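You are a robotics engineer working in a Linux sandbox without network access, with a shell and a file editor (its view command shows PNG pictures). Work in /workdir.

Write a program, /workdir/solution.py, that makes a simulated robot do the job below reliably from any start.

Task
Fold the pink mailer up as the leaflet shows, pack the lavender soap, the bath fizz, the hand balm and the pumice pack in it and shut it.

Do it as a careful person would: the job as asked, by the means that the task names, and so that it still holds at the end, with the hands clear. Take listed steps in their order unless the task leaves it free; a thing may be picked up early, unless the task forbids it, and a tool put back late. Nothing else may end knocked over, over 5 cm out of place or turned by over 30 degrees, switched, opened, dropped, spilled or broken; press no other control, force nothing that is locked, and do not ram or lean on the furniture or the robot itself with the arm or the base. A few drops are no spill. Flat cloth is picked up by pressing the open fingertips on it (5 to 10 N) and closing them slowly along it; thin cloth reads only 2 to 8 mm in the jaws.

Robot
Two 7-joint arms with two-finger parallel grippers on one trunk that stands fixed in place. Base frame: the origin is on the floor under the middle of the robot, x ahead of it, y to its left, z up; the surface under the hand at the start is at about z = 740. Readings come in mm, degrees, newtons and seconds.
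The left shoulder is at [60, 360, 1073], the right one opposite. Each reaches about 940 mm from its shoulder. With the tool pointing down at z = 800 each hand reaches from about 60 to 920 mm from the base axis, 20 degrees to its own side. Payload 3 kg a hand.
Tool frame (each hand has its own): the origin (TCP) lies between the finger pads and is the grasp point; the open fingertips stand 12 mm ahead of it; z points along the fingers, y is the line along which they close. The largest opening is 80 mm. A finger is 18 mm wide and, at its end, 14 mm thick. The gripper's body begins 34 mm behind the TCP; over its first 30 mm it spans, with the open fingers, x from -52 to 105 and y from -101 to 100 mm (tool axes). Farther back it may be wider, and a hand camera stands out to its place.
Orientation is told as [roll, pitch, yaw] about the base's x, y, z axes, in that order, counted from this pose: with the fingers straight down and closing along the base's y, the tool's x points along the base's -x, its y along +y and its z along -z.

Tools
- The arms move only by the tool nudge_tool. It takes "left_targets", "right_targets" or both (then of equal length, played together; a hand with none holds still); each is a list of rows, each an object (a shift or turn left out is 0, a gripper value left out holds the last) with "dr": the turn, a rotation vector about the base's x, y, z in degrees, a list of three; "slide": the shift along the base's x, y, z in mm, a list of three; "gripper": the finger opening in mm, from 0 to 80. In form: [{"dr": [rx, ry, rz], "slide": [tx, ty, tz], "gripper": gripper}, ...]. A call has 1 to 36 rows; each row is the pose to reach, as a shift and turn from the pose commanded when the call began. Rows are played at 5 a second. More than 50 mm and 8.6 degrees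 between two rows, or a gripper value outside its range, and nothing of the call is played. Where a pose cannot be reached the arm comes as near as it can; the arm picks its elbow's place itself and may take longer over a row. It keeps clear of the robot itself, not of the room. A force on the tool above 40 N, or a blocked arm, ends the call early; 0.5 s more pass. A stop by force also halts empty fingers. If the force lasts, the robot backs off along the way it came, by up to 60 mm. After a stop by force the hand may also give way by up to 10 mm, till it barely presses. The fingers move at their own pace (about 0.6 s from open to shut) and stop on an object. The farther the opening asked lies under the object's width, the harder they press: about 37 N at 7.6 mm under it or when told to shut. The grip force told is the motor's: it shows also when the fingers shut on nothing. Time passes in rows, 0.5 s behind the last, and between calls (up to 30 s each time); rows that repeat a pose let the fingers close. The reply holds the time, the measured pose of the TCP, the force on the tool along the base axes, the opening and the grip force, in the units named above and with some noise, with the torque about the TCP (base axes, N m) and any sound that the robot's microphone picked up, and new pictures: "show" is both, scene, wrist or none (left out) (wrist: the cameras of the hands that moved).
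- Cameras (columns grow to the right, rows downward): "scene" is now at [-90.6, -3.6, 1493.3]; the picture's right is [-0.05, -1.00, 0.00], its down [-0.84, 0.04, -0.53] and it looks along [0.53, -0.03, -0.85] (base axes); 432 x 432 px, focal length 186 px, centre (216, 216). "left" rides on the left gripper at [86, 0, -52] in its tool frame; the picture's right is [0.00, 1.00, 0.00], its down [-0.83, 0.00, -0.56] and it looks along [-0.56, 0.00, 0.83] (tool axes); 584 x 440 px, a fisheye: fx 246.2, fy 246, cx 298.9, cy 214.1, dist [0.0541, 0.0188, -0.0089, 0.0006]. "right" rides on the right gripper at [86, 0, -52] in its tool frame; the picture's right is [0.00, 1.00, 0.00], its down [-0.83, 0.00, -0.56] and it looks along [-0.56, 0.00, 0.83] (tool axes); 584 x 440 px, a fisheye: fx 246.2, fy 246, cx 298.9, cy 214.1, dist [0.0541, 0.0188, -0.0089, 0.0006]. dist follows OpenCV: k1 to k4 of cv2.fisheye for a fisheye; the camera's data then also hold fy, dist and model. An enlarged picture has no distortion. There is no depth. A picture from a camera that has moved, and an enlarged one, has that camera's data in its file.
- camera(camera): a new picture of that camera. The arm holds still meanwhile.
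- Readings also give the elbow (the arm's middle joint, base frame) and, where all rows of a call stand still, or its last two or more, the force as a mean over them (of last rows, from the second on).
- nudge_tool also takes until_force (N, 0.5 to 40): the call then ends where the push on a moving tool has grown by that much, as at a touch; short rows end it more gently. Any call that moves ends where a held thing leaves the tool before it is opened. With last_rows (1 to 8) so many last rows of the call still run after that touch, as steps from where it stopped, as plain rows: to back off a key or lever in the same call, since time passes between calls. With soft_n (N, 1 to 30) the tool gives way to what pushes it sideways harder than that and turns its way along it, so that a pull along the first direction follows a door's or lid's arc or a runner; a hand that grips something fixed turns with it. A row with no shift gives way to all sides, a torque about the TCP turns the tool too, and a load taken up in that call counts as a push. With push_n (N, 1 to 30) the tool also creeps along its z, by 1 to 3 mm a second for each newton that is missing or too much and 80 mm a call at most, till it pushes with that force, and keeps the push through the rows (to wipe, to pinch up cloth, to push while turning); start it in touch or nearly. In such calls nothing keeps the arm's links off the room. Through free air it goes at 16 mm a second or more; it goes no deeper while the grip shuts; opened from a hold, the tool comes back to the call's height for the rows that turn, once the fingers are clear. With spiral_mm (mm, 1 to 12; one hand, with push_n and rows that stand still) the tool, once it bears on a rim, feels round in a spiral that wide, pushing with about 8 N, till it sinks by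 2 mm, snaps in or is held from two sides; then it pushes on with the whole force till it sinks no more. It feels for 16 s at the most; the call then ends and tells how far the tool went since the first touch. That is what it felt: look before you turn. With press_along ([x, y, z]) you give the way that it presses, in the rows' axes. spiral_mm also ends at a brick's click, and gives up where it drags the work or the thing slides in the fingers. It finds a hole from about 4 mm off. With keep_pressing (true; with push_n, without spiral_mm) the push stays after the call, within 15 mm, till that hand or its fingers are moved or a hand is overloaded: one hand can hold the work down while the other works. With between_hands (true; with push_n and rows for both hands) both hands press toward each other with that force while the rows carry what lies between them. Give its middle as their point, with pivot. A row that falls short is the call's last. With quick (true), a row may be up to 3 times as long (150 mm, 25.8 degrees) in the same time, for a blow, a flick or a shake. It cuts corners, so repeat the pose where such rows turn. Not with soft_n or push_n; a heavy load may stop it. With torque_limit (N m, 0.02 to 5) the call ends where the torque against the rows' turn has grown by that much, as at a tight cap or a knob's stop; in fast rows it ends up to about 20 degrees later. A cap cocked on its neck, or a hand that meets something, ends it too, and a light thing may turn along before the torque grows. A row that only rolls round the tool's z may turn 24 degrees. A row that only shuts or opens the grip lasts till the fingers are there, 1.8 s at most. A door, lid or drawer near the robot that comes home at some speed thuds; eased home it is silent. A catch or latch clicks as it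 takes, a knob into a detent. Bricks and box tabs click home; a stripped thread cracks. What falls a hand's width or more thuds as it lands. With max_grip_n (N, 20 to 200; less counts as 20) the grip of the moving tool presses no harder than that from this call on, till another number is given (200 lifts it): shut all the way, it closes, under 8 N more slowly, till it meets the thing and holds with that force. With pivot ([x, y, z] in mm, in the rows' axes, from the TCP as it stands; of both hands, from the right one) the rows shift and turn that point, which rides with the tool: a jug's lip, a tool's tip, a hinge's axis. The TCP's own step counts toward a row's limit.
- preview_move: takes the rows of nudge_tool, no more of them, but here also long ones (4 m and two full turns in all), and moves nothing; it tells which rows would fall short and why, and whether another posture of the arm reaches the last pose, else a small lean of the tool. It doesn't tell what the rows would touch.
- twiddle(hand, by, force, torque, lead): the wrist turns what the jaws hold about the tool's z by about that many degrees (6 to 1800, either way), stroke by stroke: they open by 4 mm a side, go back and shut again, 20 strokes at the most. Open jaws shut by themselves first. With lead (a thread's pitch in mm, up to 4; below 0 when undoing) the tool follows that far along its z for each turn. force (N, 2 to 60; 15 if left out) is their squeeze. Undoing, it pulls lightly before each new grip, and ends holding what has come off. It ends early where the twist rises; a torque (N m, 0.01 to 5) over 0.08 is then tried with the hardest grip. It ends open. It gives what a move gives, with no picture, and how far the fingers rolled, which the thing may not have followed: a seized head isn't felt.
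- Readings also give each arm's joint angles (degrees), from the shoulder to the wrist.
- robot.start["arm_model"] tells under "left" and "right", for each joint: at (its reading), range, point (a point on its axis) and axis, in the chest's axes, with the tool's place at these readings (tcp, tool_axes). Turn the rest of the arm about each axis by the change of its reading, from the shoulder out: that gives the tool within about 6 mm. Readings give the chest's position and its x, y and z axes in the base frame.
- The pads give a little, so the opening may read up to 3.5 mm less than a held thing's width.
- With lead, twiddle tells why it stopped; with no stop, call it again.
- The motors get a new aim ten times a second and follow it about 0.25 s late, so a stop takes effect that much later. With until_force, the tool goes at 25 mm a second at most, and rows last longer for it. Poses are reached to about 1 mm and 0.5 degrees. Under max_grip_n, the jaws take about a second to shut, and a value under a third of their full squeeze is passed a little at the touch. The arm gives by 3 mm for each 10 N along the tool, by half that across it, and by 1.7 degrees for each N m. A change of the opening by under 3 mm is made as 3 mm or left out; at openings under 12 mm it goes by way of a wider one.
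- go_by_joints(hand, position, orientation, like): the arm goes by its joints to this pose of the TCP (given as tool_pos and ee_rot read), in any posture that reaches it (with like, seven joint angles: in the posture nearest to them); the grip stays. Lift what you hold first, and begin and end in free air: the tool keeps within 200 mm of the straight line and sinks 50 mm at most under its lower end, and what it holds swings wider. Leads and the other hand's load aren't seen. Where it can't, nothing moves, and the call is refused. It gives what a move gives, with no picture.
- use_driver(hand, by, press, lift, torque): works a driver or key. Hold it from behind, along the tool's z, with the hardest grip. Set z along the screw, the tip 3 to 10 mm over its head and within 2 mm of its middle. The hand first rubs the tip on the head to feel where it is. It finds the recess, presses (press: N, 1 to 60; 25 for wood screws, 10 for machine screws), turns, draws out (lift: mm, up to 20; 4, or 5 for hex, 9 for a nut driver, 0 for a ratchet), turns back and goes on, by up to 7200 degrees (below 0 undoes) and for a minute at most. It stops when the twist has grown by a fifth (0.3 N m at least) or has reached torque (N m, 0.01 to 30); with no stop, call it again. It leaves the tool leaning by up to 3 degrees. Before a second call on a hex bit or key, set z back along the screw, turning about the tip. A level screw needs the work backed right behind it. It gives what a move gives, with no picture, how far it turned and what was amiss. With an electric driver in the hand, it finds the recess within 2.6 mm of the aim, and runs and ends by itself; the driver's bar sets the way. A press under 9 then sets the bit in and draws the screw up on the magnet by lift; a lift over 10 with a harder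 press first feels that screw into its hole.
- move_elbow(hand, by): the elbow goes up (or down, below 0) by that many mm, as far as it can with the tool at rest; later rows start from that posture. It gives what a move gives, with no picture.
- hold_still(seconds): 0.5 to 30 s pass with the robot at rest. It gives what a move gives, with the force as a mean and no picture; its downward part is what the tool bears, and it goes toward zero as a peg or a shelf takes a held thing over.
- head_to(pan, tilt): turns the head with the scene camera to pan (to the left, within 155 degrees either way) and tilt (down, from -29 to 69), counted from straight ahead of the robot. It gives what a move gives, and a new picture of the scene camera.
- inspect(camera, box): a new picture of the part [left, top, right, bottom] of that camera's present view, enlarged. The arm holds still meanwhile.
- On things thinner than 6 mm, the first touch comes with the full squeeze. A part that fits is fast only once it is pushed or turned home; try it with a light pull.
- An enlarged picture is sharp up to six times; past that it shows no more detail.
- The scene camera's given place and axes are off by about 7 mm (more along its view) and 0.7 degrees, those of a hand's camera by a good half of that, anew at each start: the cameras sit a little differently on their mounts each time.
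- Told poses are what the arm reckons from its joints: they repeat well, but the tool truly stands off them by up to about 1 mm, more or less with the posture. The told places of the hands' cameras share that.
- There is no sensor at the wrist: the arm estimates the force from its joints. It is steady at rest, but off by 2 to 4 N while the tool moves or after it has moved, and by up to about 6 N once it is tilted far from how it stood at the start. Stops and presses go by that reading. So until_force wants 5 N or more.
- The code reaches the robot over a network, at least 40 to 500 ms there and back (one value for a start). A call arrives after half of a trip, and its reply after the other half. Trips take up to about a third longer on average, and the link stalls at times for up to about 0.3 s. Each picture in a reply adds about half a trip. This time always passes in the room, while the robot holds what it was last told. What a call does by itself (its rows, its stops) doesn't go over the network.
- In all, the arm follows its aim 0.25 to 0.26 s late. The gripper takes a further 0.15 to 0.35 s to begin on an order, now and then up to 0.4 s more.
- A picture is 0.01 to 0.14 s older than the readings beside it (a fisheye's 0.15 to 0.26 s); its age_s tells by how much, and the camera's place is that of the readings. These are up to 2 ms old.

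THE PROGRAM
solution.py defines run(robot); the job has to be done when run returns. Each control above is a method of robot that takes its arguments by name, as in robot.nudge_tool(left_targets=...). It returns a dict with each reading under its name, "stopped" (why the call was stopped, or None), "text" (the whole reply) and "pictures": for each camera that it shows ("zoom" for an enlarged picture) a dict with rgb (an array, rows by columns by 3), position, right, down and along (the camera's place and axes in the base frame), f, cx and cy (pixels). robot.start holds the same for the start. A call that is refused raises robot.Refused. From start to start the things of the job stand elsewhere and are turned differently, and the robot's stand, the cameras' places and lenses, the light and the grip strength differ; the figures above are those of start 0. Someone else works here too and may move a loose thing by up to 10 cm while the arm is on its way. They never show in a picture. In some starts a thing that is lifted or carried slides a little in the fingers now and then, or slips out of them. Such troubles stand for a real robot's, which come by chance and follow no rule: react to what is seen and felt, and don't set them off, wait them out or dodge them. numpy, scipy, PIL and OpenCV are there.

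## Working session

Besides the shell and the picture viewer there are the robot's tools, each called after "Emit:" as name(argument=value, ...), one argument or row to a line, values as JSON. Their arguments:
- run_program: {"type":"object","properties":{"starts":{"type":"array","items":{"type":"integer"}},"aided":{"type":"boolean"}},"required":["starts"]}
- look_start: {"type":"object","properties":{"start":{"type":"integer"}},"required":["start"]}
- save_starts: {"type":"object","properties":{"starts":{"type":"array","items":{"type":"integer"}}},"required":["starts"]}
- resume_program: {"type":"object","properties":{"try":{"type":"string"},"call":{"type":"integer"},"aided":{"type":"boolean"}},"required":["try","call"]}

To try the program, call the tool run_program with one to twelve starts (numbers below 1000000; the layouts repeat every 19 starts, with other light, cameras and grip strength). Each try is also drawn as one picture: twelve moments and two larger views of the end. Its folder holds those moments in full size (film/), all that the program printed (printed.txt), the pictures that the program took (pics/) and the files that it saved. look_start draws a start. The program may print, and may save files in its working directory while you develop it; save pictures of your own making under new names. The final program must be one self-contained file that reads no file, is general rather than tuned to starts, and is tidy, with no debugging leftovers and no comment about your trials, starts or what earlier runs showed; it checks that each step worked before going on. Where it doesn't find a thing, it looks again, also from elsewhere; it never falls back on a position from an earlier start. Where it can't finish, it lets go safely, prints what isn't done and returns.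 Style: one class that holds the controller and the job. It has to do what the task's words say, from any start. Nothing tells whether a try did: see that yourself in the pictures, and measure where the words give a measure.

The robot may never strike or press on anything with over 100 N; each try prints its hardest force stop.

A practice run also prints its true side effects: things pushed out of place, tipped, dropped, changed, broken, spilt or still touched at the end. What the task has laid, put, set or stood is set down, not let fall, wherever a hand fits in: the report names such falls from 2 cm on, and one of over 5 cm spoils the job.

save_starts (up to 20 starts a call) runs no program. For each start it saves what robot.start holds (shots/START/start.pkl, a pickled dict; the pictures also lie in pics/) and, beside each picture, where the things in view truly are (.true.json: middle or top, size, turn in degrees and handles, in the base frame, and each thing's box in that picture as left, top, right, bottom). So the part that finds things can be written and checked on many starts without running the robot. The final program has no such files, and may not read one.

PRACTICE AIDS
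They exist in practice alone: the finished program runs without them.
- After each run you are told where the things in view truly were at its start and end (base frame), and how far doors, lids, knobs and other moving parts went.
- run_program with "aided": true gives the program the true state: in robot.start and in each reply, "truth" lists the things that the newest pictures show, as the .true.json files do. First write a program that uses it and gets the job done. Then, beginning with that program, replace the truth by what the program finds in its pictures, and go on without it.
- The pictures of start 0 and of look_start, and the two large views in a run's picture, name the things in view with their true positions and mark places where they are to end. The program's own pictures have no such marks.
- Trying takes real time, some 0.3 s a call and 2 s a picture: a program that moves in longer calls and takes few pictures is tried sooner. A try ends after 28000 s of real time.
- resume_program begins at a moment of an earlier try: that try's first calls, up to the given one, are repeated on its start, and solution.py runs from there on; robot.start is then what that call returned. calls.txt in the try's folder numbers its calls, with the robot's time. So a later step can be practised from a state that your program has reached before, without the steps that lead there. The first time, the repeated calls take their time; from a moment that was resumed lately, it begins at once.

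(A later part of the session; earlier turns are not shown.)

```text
Not done: raise the front and back walls; turn the mailer round; fold in the first front ear; fold in the first back ear; fold up the first side; fold in the second front ear; fold in the second back ear; fold up the second side; pack the lavender soap; pack the bath fizz; pack the hand balm; pack the pumice pack; crease the wings and the tuck; shut the lid
t=374

start 17: the program ran to its end; ended at 468 s after 204 calls; force stops 0; side effects: none; picture: runs/075_start17/film.png
truly, at the start (base frame, mm): pink mailer middle [539.0, 59.0, 741.0], turned -73.0 degrees; lavender soap middle [577.0, 303.0, 749.0], turned -66.0 degrees; pink mailer inside top [543.0, 61.0, 743.0], turned -73.0 degrees; bath fizz middle [675.0, 341.0, 749.0], turned -29.0 degrees; hand balm middle [400.0, -323.0, 749.0], turned 164.0 degrees; pumice pack middle [597.0, -352.0, 749.0], turned -80.0 degrees; pink mailer left inner wall middle [482.0, 242.0, 741.0], turned to -0.0 degrees (shut 90.0, open 0.0); pink mailer left wall top middle [492.0, 212.0, 741.0], turned to -0.0 degrees (shut 90.0, open 0.0); pink mailer left outer wall middle [501.0, 181.0, 741.0], turned to -0.0 degrees (shut 90.0, open 0.0); pink mailer left back ear middle [580.0, 195.0, 741.0], turned to 0.0 degrees (shut 90.0, open 0.0); pink mailer right inner wall middle [597.0, -123.0, 741.0], turned to -0.0 degrees (shut 90.0, open 0.0); pink mailer left front ear middle [429.0, 148.0, 741.0], turned to -0.0 degrees (shut 90.0, open 0.0); pink mailer right wall top middle [587.0, -93.0, 741.0], turned to -0.0 degrees (shut 90.0, open 0.0); pink mailer left lid wing middle [660.0, 210.0, 741.0], turned to 0.0 degrees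 (shut 90.0, open 0.0); pink mailer right outer wall middle [577.0, -62.0, 741.0], turned to -0.0 degrees (shut 90.0, open 0.0); pink mailer right back ear middle [650.0, -29.0, 741.0], turned to 0.0 degrees (shut 90.0, open 0.0)
truly, at the end (base frame, mm): pink mailer middle [480.0, -59.0, 742.0], turned -2.0 degrees; lavender soap middle [613.0, 469.0, 749.0], turned 0.0 degrees; pink mailer inside top [480.0, -55.0, 743.0], turned -2.0 degrees; bath fizz middle [517.0, 469.0, 749.0], turned 0.0 degrees; hand balm middle [614.0, -470.0, 749.0], turned -180.0 degrees; pumice pack middle [518.0, -470.0, 749.0], turned 180.0 degrees; pink mailer tuck flap middle [486.0, 176.0, 742.0], turned to -0.0 degrees (shut 90.0, open 0.0); pink mailer front wall middle [477.0, -139.0, 742.0], turned to 0.0 degrees (shut 90.0, open 0.0); pink mailer left front ear middle [360.0, -135.0, 742.0], turned to 0.0 degrees (shut 90.0, open 0.0); pink mailer left lid wing middle [376.0, 104.0, 742.0], turned to 0.0 degrees (shut 90.0, open 0.0); pink mailer lid middle [484.0, 100.0, 742.0], turned to 0.0 degrees (shut 90.0, open 0.0); pink mailer right front ear middle [595.0, -141.0, 742.0], turned to 0.0 degrees (shut 90.0, open 0.0); pink mailer right lid wing middle [592.0, 98.0, 742.0], turned to 0.0 degrees (shut 90.0, open 0.0); pink mailer left outer wall middle [352.0, -55.0, 742.0], turned to 0.0 degrees (shut 90.0, open 0.0); pink mailer left wall top middle [320.0, -55.0, 742.0], turned to -0.0 degrees (shut 90.0, open 0.0); pink mailer left inner wall middle [288.0, -54.0, 742.0], turned to -0.0 degrees (shut 90.0, open 0.0)
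truly, parts that move: pink mailer left inner wall turns from 90 (shut) to 0 (open) degrees: -0 at the start, -0 to -0 on the way, -0 at the end; pink mailer left wall top turns from 90 (shut) to 0 (open) degrees: -0 at the start, -0 to -0 on the way, -0 at the end; pink mailer left outer wall turns from 90 (shut) to 0 (open) degrees: -0 at the start, -0 to -0 on the way, 0 at the end; pink mailer left back ear turns from 90 (shut) to 0 (open) degrees: 0 at the start, 0 to 0 on the way, 0 at the end; pink mailer right inner wall turns from 90 (shut) to 0 (open) degrees: -0 at the start, -0 to -0 on the way, 0 at the end; pink mailer left front ear turns from 90 (shut) to 0 (open) degrees: -0 at the start, -0 to -0 on the way, 0 at the end; pink mailer right wall top turns from 90 (shut) to 0 (open) degrees: -0 at the start, -0 to -0 on the way, 0 at the end; pink mailer left lid wing turns from 90 (shut) to 0 (open) degrees: 0 at the start, 0 to 0 on the way, 0 at the end
Could not raise the front and back walls: stopped in row 17 (left hand): the arm was blocked (hand on something outside); the commanded pose is now the measured one
Could not raise the front and back walls: the front wall did not come up
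Could not raise the front and back walls: the front wall did not come up
Could not raise the front and back walls: the front wall did not come up
Not done: raise the front and back walls; turn the mailer round; fold in the first front ear; fold in the first back ear; fold up the first side; fold in the second front ear; fold in the second back ear; fold up the second side; pack the lavender soap; pack the bath fizz; pack the hand balm; pack the pumice pack; crease the wings and the tuck; shut the lid
t=468

start 18: the program ran to its end; ended at 380 s after 205 calls; force stops 0; side effects: none; picture: runs/075_start18/film.png
truly, at the start (base frame, mm): pink mailer middle [392.0, 54.0, 741.0], turned -88.0 degrees; lavender soap middle [319.0, 347.0, 749.0], turned 176.0 degrees; pink mailer inside top [396.0, 55.0, 743.0], turned -88.0 degrees; bath fizz middle [529.0, 337.0, 749.0], turned -158.0 degrees; hand balm middle [563.0, -224.0, 749.0], turned -36.0 degrees; pumice pack middle [533.0, -314.0, 749.0], turned 79.0 degrees; mailer leaflet middle [796.0, 32.0, 873.0], turned -76.0 degrees; pink mailer left lid wing middle [547.0, 169.0, 741.0], turned to 0.0 degrees (shut 90.0, open 0.0); pink mailer right lid wing middle [556.0, -47.0, 741.0], turned to 0.0 degrees (shut 90.0, open 0.0); pink mailer left back ear middle [466.0, 175.0, 741.0], turned to 0.0 degrees (shut 90.0, open 0.0); pink mailer right back ear middle [476.0, -60.0, 741.0], turned to 0.0 degrees (shut 90.0, open 0.0); pink mailer tuck flap middle [626.0, 64.0, 741.0], turned to -0.0 degrees (shut 90.0, open 0.0); pink mailer left inner wall middle [384.0, 246.0, 741.0], turned to -0.0 degrees (shut 90.0, open 0.0); pink mailer lid middle [551.0, 61.0, 741.0], turned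 to -0.0 degrees (shut 90.0, open 0.0); pink mailer left wall top middle [385.0, 214.0, 741.0], turned to -0.0 degrees (shut 90.0, open 0.0); pink mailer left outer wall middle [386.0, 182.0, 741.0], turned to -0.0 degrees (shut 90.0, open 0.0)
truly, at the end (base frame, mm): pink mailer middle [434.0, -72.0, 741.0], turned -3.0 degrees; lavender soap middle [515.0, 470.0, 749.0], turned -180.0 degrees; pink mailer inside top [434.0, -68.0, 743.0], turned -3.0 degrees; bath fizz middle [613.0, 470.0, 749.0], turned -180.0 degrees; hand balm middle [516.0, -471.0, 749.0], turned 0.0 degrees; pumice pack middle [613.0, -471.0, 749.0], turned 0.0 degrees; pink mailer tuck flap middle [445.0, 163.0, 742.0], turned to -0.0 degrees (shut 90.0, open 0.0); pink mailer front wall middle [430.0, -152.0, 742.0], turned to 0.0 degrees (shut 90.0, open 0.0); pink mailer right front ear middle [547.0, -156.0, 742.0], turned to 0.0 degrees (shut 90.0, open 0.0); pink mailer left front ear middle [313.0, -145.0, 742.0], turned to 0.0 degrees (shut 90.0, open 0.0); pink mailer lid middle [441.0, 87.0, 742.0], turned to 0.0 degrees (shut 90.0, open 0.0); pink mailer left lid wing middle [333.0, 93.0, 742.0], turned to 0.0 degrees (shut 90.0, open 0.0); pink mailer right lid wing middle [549.0, 83.0, 742.0], turned to 0.0 degrees (shut 90.0, open 0.0); pink mailer right outer wall middle [561.0, -78.0, 742.0], turned to 0.0 degrees (shut 90.0, open 0.0); pink mailer left outer wall middle [306.0, -66.0, 742.0], turned to 0.0 degrees (shut 90.0, open 0.0); pink mailer right wall top middle [594.0, -79.0, 742.0], turned to -0.0 degrees (shut 90.0, open 0.0)
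truly, parts that move: pink mailer left lid wing turns from 90 (shut) to 0 (open) degrees: 0 at the start, 0 to 0.1 on the way, 0 at the end; pink mailer right lid wing turns from 90 (shut) to 0 (open) degrees: 0 at the start, 0 to 0 on the way, 0 at the end; pink mailer left back ear turns from 90 (shut) to 0 (open) degrees: 0 at the start, 0 to 0 on the way, 0 at the end; pink mailer right back ear turns from 90 (shut) to 0 (open) degrees: 0 at the start, 0 to 0 on the way, 0 at the end; pink mailer tuck flap turns from 90 (shut) to 0 (open) degrees: -0 at the start, -0 to -0 on the way, -0 at the end; pink mailer left inner wall turns from 90 (shut) to 0 (open) degrees: -0 at the start, -0 to -0 on the way, 0 at the end; pink mailer lid turns from 90 (shut) to 0 (open) degrees: -0 at the start, -0 to -0 on the way, 0 at the end; pink mailer left wall top turns from 90 (shut) to 0 (open) degrees: -0 at the start, -0 to -0 on the way, -0 at the end
Could not raise the front and back walls: the front wall did not come up
Could not raise the front and back walls: the front wall did not come up
Could not raise the front and back walls: the front wall did not come up
Could not raise the front and back walls: the front wall did not come up
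Not done: raise the front and back walls; turn the mailer round; fold in the first front ear; fold in the first back ear; fold up the first side; fold in the second front ear; fold in the second back ear; fold up the second side; pack the lavender soap; pack the bath fizz; pack the hand balm; pack the pumice pack; crease the wings and the tuck; shut the lid
t=380
```

```bash
cd /workdir; ls runs | tail -20; wc -l src/*.py; cat src/a_head.py
```

```text
069_start7
069_start8
069_start9
070_start3
071_start3
072_start3
073_start3
074_start3
075_start10
075_start11
075_start12
075_start13
075_start15
075_start16
075_start17
075_start18
075_start3
075_start4
075_start7
075_start8
  286 src/a_head.py
  167 src/b_move.py
  283 src/c_see.py
  580 src/d_job.py
   95 src/z_dev.py
 1411 total
"""Folds the pink mailer, packs the four gifts into it and shuts it.

Lengths are in mm, angles in degrees. The mailer's frame has its origin on the table under the
middle of the base, X along the front wall and Y toward the lid. Most steps are written for one
side and mirrored in X for the other.
"""
import itertools
import re
from functools import partial

import cv2
import numpy as np
from scipy.ndimage import maximum_filter1d
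from scipy.spatial.transform import Rotation

TABLE = 740.0
HALF = 1.4  # half the card's thickness
SIDE = {'left': 1, 'right': -1}
SHOULDER = np.array([60, 360])
X_AXIS, Y_AXIS, UP = np.eye(3)
DOWN = np.diag([-1.0, 1.0, -1.0])
MIRROR_X, MIRROR_Y = np.diag([-1.0, 1, 1, 1]), np.diag([1.0, -1, 1, 1])

# name: length, width, hue and least strength of its colour against the table's
GIFTS = {'lavender soap': (70, 44, 76, .36), 'bath fizz': (62, 40, 168, .3),
         'hand balm': (72, 30, -87, .28), 'pumice pack': (60, 36, -155, .2)}
GIFT_HEIGHT = 18
# name: X of its place in the box, and its layer
SLOTS = {'lavender soap': (-34, 0), 'bath fizz': (34, 0), 'hand balm': (-34, 1), 'pumice pack': (34, 1)}

# x, y (to the hand's own side), height and inward turn of the places to look from; the first is home.
LOOKOUTS = [(430, 330, 280, 0), (430, 330, 260, 90), (500, 470, 260, 0), (400, 200, 300, 0)]
HOME_POSTURE = [5, -25, 0, 148, 0, 57, 5]

# A camera's error: shift (mm) and turn (mrad) in its own axes, and how far pink bleeds over an edge (px).
MOUNT_DOUBT = {'scene': (6, 6, 11, 10, 10, 10, .5), 'left': (4, 4, 6, 6, 6, 6, .5), 'right': (4, 4, 6, 6, 6, 6, .5)}
WOBBLE = {'scene': (0, 0, 0, .1, .1, 0, .1), 'left': (.4, .4, .4, 2, 2, 2, .15), 'right': (.4, .4, .4, 2, 2, 2, .15)}


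def sin(a):
    return np.sin(np.radians(a))


def cos(a):
    return np.cos(np.radians(a))


def wrap(a):
    return (a + 180) % 360 - 180


def unit(v):
    v = np.asarray(v, float)
    return v / (np.linalg.norm(v, axis=-1, keepdims=True) + 1e-12)


def turn(axis, angle):
    return Rotation.from_rotvec(unit(axis) * angle, degrees=True).as_matrix()


def frame(position=(0, 0, 0), axes=np.eye(3)):
    M = np.eye(4)
    M[:3, 3], M[:3, :3] = position, axes
    return M


def about(point, axis, angle):
    R = turn(axis, angle)
    return frame(point - R @ np.asarray(point, float), R)


def on_table(x, y, yaw):
    return frame((x, y, TABLE), turn(UP, yaw))


def moved(M, points):
    return np.asarray(points, float) @ M[:3, :3].T + M[:3, 3]


def upright(x, y, height, yaw=0, lean=0):
    """The tool pointing down, its fingertips this high over the table; it may lean away from its camera."""
    return frame((x, y, TABLE + height), turn(UP, yaw) @ turn(Y_AXIS, lean) @ DOWN) @ frame((0, 0, -12))


def elbow_room(x, y, yaw):
    """The lean that spares the arm folding up too tightly here, and the wrist's distance from the shoulder with it."""
    out, way = np.array([x, y]) - SHOULDER * (1, np.sign(y)), np.array([cos(yaw), sin(yaw)])
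    lean = np.copysign(np.clip((350 - np.linalg.norm(out)) / 3, 0, 25), out @ way)
    return lean, np.linalg.norm(out + 219 * sin(lean) * way)


def pointing(target, way=-UP, camera=-Y_AXIS, spot=(0, 0, 12)):
    """The tool with a spot of its own at the target, its fingers along the way, its camera to that side."""
    z = unit(way)
    x = unit(camera - z * (z @ camera))
    axes = np.c_[x, np.cross(z, x), z]
    return frame(target - axes @ spot, axes)


def leaning(x, y, z, tilt, facing=1, spot=(-7.5, 0, 11.5)):
    """The fingers' edge at a point, set to push along Y (or against it), the hand leaning back from it."""
    return pointing((x, y, z), (0, facing * sin(tilt), -cos(tilt)), -facing * Y_AXIS, spot)


def on_front(height, angle=90, x=-70):
    """The fingers astride the front wall, which stands at this angle."""
    return about((0, -51.6, HALF), X_AXIS, 90 - angle) @ pointing((x, -51.6, height), camera=-X_AXIS)


def on_lid(back, lid, out=0, down=0):
    """The fingers astride the lid's corner between tuck and wing, or this far out from it."""
    way = np.array([cos(37), -sin(37), 0])
    return (frame(-down * UP) @ about((0, 51.6, HALF), X_AXIS, back) @ about((0, 109.4, HALF), X_AXIS, lid)
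            @ pointing((-72, 195, HALF) - out * way, way, np.cross(way, UP)))


def on_wing(x, y, z=124):
    """The fingers reaching in from the mailer's end, to either side of the upright lid."""
    return pointing((x, y, z), (-cos(20), 0, -sin(20)), -UP)


def one_finger(x, y, z, tilt=0):
    """The inner finger of the wide open hand at a point."""
    return pointing((x, y, z), (0, sin(tilt), -cos(tilt)), spot=(0, 47, 12))


def ear_sweep(wall, height, tilt, stations):
    """One finger pushing the ear of the front (-1) or back (1) wall through these angles, at these radii."""
    poses = []
    for angle, radius in stations:
        normal = np.array([-sin(angle), cos(angle)])
        x, y = radius * np.array([cos(angle), sin(angle)]) - HALF * normal - np.clip(4 * normal, -1, 1) * (7, 9)
        poses.append(one_finger(94.9 + x, wall * (51.6 - y), height, tilt))
    return poses


def at_side(x, z, tilt=0, gap=0, thick=14):
    """The inner finger's tip, or its outer face, at a point of the side flap, and the opening to go with it."""
    return pointing((x, -10, z), (-sin(tilt), 0, -cos(tilt)), spot=(0, gap / 2 + thick, 12)), gap


def blend(start, end, hand, count):
    """Poses from start to end, with the wrist turning the way that keeps it within its range."""
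    ends, middle = [], -85 * SIDE[hand]
    for M in (start, end):
        axis = np.cross(-UP, M[:3, 2])
        lean = unit(axis) * np.arctan2(np.linalg.norm(axis), -M[2, 2])
        level = Rotation.from_rotvec(-lean).as_matrix() @ M[:3, :3] @ DOWN
        ends.append([*M[:3, 3], *lean, middle + wrap(np.degrees(np.arctan2(level[1, 0], level[0, 0])) - middle)])
    return [frame(v[:3], Rotation.from_rotvec(v[3:6]).as_matrix() @ turn(UP, v[6]) @ DOWN)
            for v in np.linspace(*ends, count + 1)[1:]]


def difference(start, end):
    """The shift and the turn (a rotation vector) from one pose to another."""
    return end[:3, 3] - start[:3, 3], Rotation.from_matrix(end[:3, :3] @ start[:3, :3].T).as_rotvec(degrees=True)


def rows_needed(start, end, hand, step):
    poses = [start] + blend(start, end, hand, 8)
    shift, angle = np.max([np.linalg.norm(difference(a, b), axis=1) for a, b in zip(poses, poses[1:])], 0)
    return int(np.ceil(max(8 * shift / step, angle, 1) - 1e-6))


def need(condition, trouble):
    if not condition:
        raise RuntimeError(trouble)


def blank():
    """The flat card. name: (parent, outline, kinds of its edges); the first edge is the panel's hinge.

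    An edge is a fold (f), a cut (c), a cut with a notch or tab in its middle (n), or never seen (-).
    """
    half = {
        'outer': ('base', [(98.3, 53.7), (98.3, -53.7), (156.3, -53.7), (156.3, 53.7)], 'fcfc'),
        'top': ('outer*', [(156.3, 51), (156.3, -51), (163, -51), (163, 51)], 'f-f-'),
        'inner': ('top*', [(163, 49.3), (163, -49.3), (220.7, -46.7), (220.7, 46.7)], 'fcnc'),
        'front ear': ('front', [(94.9, -55.5), (94.9, -108.4), (118.5, -106.1), (143.5, -91.8), (143.5, -55.5)], 'fcccc'),
        'back ear': ('back', [(94.9, 108.9), (94.9, 55.5), (143.5, 55.5), (143.5, 91.8), (118.5, 106.5)], 'fcccc'),
        'wing': ('lid', [(86.9, 204.3), (86.9, 113), (104, 117), (112, 123), (125, 137), (137, 155.5), (137, 186.9)],
                 'fcccccc')}
    panels = {
        'base': (None, [(98.3, 51.6), (-98.3, 51.6), (-98.3, -51.6), (98.3, -51.6)], '----'),
        'front': ('base', [(95.5, -51.6), (-95.5, -51.6), (-95.5, -109.9), (95.5, -109.9)], 'ffnf'),
        'back': ('base', [(-95.5, 51.6), (95.5, 51.6), (95.5, 109.4), (-95.5, 109.4)], 'ff-f'),
        'lid': ('back', [(-88, 109.4), (88, 109.4), (88, 209.1), (-88, 209.1)], 'ffff'),
        'tuck': ('lid', [(-83.7, 209.1), (83.7, 209.1), (83.7, 241), (80.7, 251.6), (72.7, 259.6), (62, 262.6),
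                         (-62, 262.6), (-72.7, 259.6), (-80.7, 251.6), (-83.7, 241)], 'fccccccccc')}
    for name, (parent, outline, kinds) in half.items():
        panels[name + '+'] = parent.replace('*', '+'), outline, kinds
        outline = [(-x, y) for x, y in outline[1::-1] + outline[:1:-1]]
        panels[name + '-'] = parent.replace('*', '-'), outline, kinds[0] + kinds[:0:-1]
    return {name: (parent, np.c_[outline, np.full(len(outline), HALF)], kinds)
            for name, (parent, outline, kinds) in panels.items()}


PANELS = blank()
NAMES = list(PANELS)


def edge_samples(step=7):
    """Points along the card's edges: panel number, place, direction of the edge, whether it is cut."""
    rows = []
    for k, (_, outline, kinds) in enumerate(PANELS.values()):
        for a, b, kind in zip(outline, np.roll(outline, -1, 0), kinds):
            length = np.linalg.norm(b - a)
            count = max(int(length / step), 1)
            rows += [(k, a + (b - a) * t, unit(b - a), kind != 'f') for t in (np.arange(count) + .5) / count
                     if kind != '-' and not (kind == 'n' and abs(t - .5) * length < 15)]
    return [np.array(column) for column in zip(*rows)]


EDGE_PANEL, EDGE_POINT, EDGE_WAY, EDGE_CUT = edge_samples()


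def carried_by(name):
    """Numbers of the panels that turn with this panel's hinge."""
    return [NAMES.index(name)] + [k for child in NAMES if PANELS[child][0] == name for k in carried_by(child)]


def unfold(place, folds):
    """Each panel's move from the flat card to the base frame."""
    frames = {}
    for name, (parent, outline, _) in PANELS.items():
        frames[name] = frames[parent] if parent else on_table(*place)
        if folds.get(name):
            frames[name] = frames[name] @ about(outline[0], outline[1] - outline[0], folds[name])
    return np.array(list(frames.values()))


def first_hit(frames, eye, points):
    """How far beyond each point the ray from the eye first meets the card."""
    nearest = np.full(len(points), np.inf)
    for M, (_, outline, _) in zip(frames, PANELS.values()):
        start, ray = (eye - M[:3, 3]) @ M[:3, :3], unit(points - eye) @ M[:3, :3]
        reach = (HALF - start[2]) / (ray[:, 2] + 1e-9)
        spot = start[:2] + reach[:, None] * ray[:, :2]
        normals = (np.roll(outline, -1, 0) - outline)[:, 1::-1] * [1, -1]
        inside = (spot @ normals.T <= (normals * outline[:, :2]).sum(1)).all(1) & (reach > 0)
        nearest = np.where(inside, np.minimum(nearest, reach), nearest)
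    return nearest - np.linalg.norm(points - eye, axis=1)


def project(view, points):
    """Pixels of base-frame points; view['error'] is the camera's shift (mm) and turn (mrad) on its mount."""
    p = (points - view['position']) @ view['axes'].T - view['error'][:3]
    x, y, z = np.moveaxis(p + np.cross(view['error'][3:6] / 1000, p), -1, 0)
    if view.get('model') == 'fisheye':
        radius = np.hypot(x, y) + 1e-9
        angle = np.minimum(np.arctan2(radius, z), 1.6)
        scale = angle * np.polyval([*view['dist'][::-1], 1], angle ** 2) / radius
    else:
        scale = 1 / np.maximum(z, 1)
    return np.stack([view['cx'] + view['f'] * x * scale, view['cy'] + view.get('fy', view['f']) * y * scale], -1) - .5


def eye_of(view):
    return view['position'] + view['error'][:3] @ view['axes']


def sample(image, pixels, outside=0):
    shape, pixels = pixels.shape[:-1], pixels.astype(np.float32).reshape(len(pixels), -1, 2)
    values = cv2.remap(image, pixels, None, cv2.INTER_LINEAR, borderValue=(outside,) * 4)
    return values.reshape(shape + image.shape[2:])


def plane(xs, ys, z=TABLE):
    return np.stack([*np.meshgrid(xs, ys, indexing='ij'), np.full((len(xs), len(ys)), z)], -1)


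def chroma(rgb):
    logs = np.log(rgb.astype(np.float32) + 6)
    return np.stack([logs[..., 0] - logs[..., 1], logs[..., 2] - logs[..., 1], logs[..., 1]], -1)


def rays_of(view, pixels):
    """The inverse of project: the direction that each pixel looks in."""
    xy = (pixels + .5 - (view['cx'], view['cy'])) / (view['f'], view.get('fy', view['f']))
    radius = np.linalg.norm(xy, axis=1, keepdims=True)
    angle = np.arctan(radius)
    if view.get('model') == 'fisheye':
        angles = np.linspace(0, 1.6, 161)
        angle = np.interp(radius, angles * np.polyval([*view['dist'][::-1], 1], angles ** 2), angles)
    rays = np.c_[unit(xy) * np.sin(angle), np.cos(angle)]
    return (rays - np.cross(view['error'][3:6] / 1000, rays)) @ view['axes']
```

```bash
cd /workdir; cat src/b_move.py
```

```text
class MailerPacker:
    def __init__(self, robot):
        self.robot, self.reply, self.clicks, self.held = robot, robot.start, 0, None
        self.aim = {hand: self.pose(hand) for hand in SIDE}
        self.mounts = {camera: np.zeros(7) for camera in MOUNT_DOUBT}
        self.trust = np.diag(1 / np.ravel(list(MOUNT_DOUBT.values())) ** 2)
        self.beige, self.gifts, self.picked_at = {}, {}, {}
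        self.place, self.folds, self.doubt, self.other_shapes = np.zeros(3), {}, {}, []
        self.mirror(1)

    # Moving

    def pose(self, hand):
        rotation = Rotation.from_euler('xyz', self.reply[hand + '_ee_rot'], degrees=True)
        return frame(self.reply[hand + '_tool_pos'], rotation.as_matrix() @ DOWN)

    def play(self, paths, step=45, retries=2, **options):
        """Moves hands through their poses together; a pose may be paired with a finger opening.

        Returns whether a touch that was asked for ended the move. The move goes on after a passing
        jolt, and after a fold has given way between moving fingers. Any other stop is an error.
        """
        rows = {hand: [(self.aim[hand], None)] for hand in paths}
        for stations in zip(*paths.values()):
            goals = {hand: goal if isinstance(goal, tuple) else (goal, rows[hand][-1][1])
                     for hand, goal in zip(paths, stations)}
            count = max(rows_needed(rows[hand][-1][0], goal, hand, step) for hand, (goal, _) in goals.items())
            for hand, (goal, opening) in goals.items():
                rows[hand] += [(pose, opening) for pose in blend(rows[hand][-1][0], goal, hand, count)]
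        idle = {hand: [aim] for hand, aim in self.aim.items() if hand not in paths}
        for first in range(1, max(map(len, rows.values())), 36):
            stop = self.send({hand: rows[hand][first:first + 36] for hand in rows}, options)
            if stop:
                jolt = 'passed its limit' in stop and 'other arm' not in stop
                if 'as was asked' in stop or jolt and 'until_force' in options:
                    return True
                where = re.search(r'row (\d+) \((\w+) hand', stop)
                need(where and retries, stop)
                rest = {hand: rows[hand][min(first + int(where[1]), len(rows[hand])) - 1:] for hand in rows}
                need(jolt or 'left the tool' in stop and where[2] in rest and rest[where[2]][0][1] is not None, stop)
                if idle:
                    self.play(idle, step=2, retries=0)
                return self.play(rest, step, retries - 1, **options)
        return False

    def send(self, rows, options):
        """Plays one call's rows, and returns why it was stopped, if it was."""
        targets = {hand + '_targets': [] for hand in rows}
        for hand in rows:
            for pose, opening in rows[hand]:
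                slide, dr = np.round(difference(self.aim[hand], pose), 3).tolist()
                targets[hand + '_targets'].append(
                    dict(slide=slide, dr=dr, **({} if opening is None else {'gripper': float(opening)})))
        self.reply = self.robot.nudge_tool(**targets, **options)
        text = self.reply['text']
        self.clicks += text.count('click')
        stops = [line for line in text.splitlines() if 'commanded pose' in line]
        if stops or self.reply['stopped']:
            self.aim = {hand: self.pose(hand) for hand in SIDE}
            return ' '.join(stops) or self.reply['stopped']
        short = [hand for hand in rows if hand + ' hand out of reach' in text]
        self.aim.update({hand: self.pose(hand) if hand in short else rows[hand][-1][0] for hand in rows})
        for hand in short:
            miss = np.linalg.norm(difference(self.aim[hand], rows[hand][-1][0]), axis=1)
            need(miss.max() < 8, f'the {hand} hand could not reach its pose')
        return None

    def mirror(self, sign):
        """Sets which hand holds the mailer from its -X end, and which one works on its +X end."""
        self.sign, self.end = sign, '+' if sign > 0 else '-'
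        self.holder, self.worker = list(SIDE)[::sign]

    def mirrored(self, pose):
        return pose if self.sign > 0 else MIRROR_X @ pose @ MIRROR_Y

    def local(self, pose):
        return self.mirrored(np.linalg.inv(on_table(*self.place)) @ pose)

    def together(self, paths, **options):
        """As play, for poses in the mailer's frame."""
        def placed(pose):
            if isinstance(pose, tuple):
                return placed(pose[0]), pose[1]
            return on_table(*self.place) @ self.mirrored(pose)
        return self.play({hand: [placed(pose) for pose in path] for hand, path in paths.items()}, **options)

    def slip(self, by):
        """Notes that the mailer has been pushed this far toward its lid."""
        self.place = self.place + by * np.array([-sin(self.place[2]), cos(self.place[2]), 0])

    def move(self, hand, *poses, **options):
        return self.together({hand: poses}, **options)

    def rise(self, hand, by, **options):
        return self.play({hand: [frame(by * UP) @ self.aim[hand]]}, **options)

    def grip(self, hand, opening, force=200):
        self.play({hand: [(self.aim[hand], opening)]}, max_grip_n=force)
        return self.reply[hand + '_width']

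    def pinch(self, hand, what):
        need(1 < self.grip(hand, 0) < 7, f'the {what} is not between the fingers')
        self.held = what

    def tip_height(self, hand):
        return moved(self.pose(hand), (0, 0, 12))[2] - TABLE

    def touch(self, hand):
        """Lowers the hand till it touches, and returns its fingertips' height there."""
        for _ in range(3):
            touched = self.rise(hand, -6 - self.tip_height(hand), step=1.5, until_force=6)
            if self.tip_height(hand) < 9:
                break
        need(touched, 'the table was not felt')
        return self.tip_height(hand)

    def wait(self, seconds):
        self.reply = self.robot.hold_still(seconds=seconds)

    def swivel(self, hand):
        return abs(self.reply[hand + '_joint angles'][2])

    def elbow_up(self, hand):
        """Brings a swung-out elbow back on top, so that it doesn't flip backward when the arm draws in."""
        if self.swivel(hand) > 35:
            self.reply = self.robot.move_elbow(hand=hand, by=200)

    def stand(self, lookout, hands=SIDE):
        x, y, height, inward = lookout
        self.play({hand: [upright(x, y * SIDE[hand], height, -inward * SIDE[hand])] for hand in hands})

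    def home(self, *hands):
        """Brings the hands home, and an elbow that has wandered off back to its usual place."""
        x, y, height, _ = LOOKOUTS[0]
        try:
            self.stand(LOOKOUTS[0], hands or SIDE)
        except RuntimeError as trouble:
            need('could not reach' in str(trouble), trouble)
        for hand in hands or SIDE:
            goal = upright(x, y * SIDE[hand], height)
            if self.swivel(hand) > 30 or not np.allclose(self.aim[hand], goal):
                self.reply = self.robot.go_by_joints(hand=hand, position=goal[:3, 3].tolist(), orientation=[0, 0, 0],
                                                     like=HOME_POSTURE)
                self.aim[hand] = self.pose(hand) if self.reply['stopped'] else goal
                need(not self.reply['stopped'], self.reply['stopped'])

    def let_go(self):
        """Puts back a gift that is still held, draws the opened hands back, and takes them up and home."""
        self.held = None
        for hand in (self.worker, self.holder):
            for _ in range(2):
                try:
                    place = self.picked_at.pop(hand, None)
                    if place is not None and self.reply[hand + '_width'] > 20:
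                        self.rise(hand, 80 - self.tip_height(hand))
                        self.play({hand: [frame(lift * UP) @ place for lift in (73, 13, 0)]})
                    if self.tip_height(hand) < 230:
                        self.grip(hand, min(self.reply[hand + '_width'] + 16, 80))
                        self.play({hand: [self.aim[hand] @ frame((0, 0, -55))]}, step=15)
                        self.elbow_up(hand)
                        self.play({hand: [frame((0, 25 * SIDE[hand], 240 - self.tip_height(hand))) @ self.aim[hand]]})
                    self.home(hand)
                    break
                except (RuntimeError, self.robot.Refused):
                    continue
```

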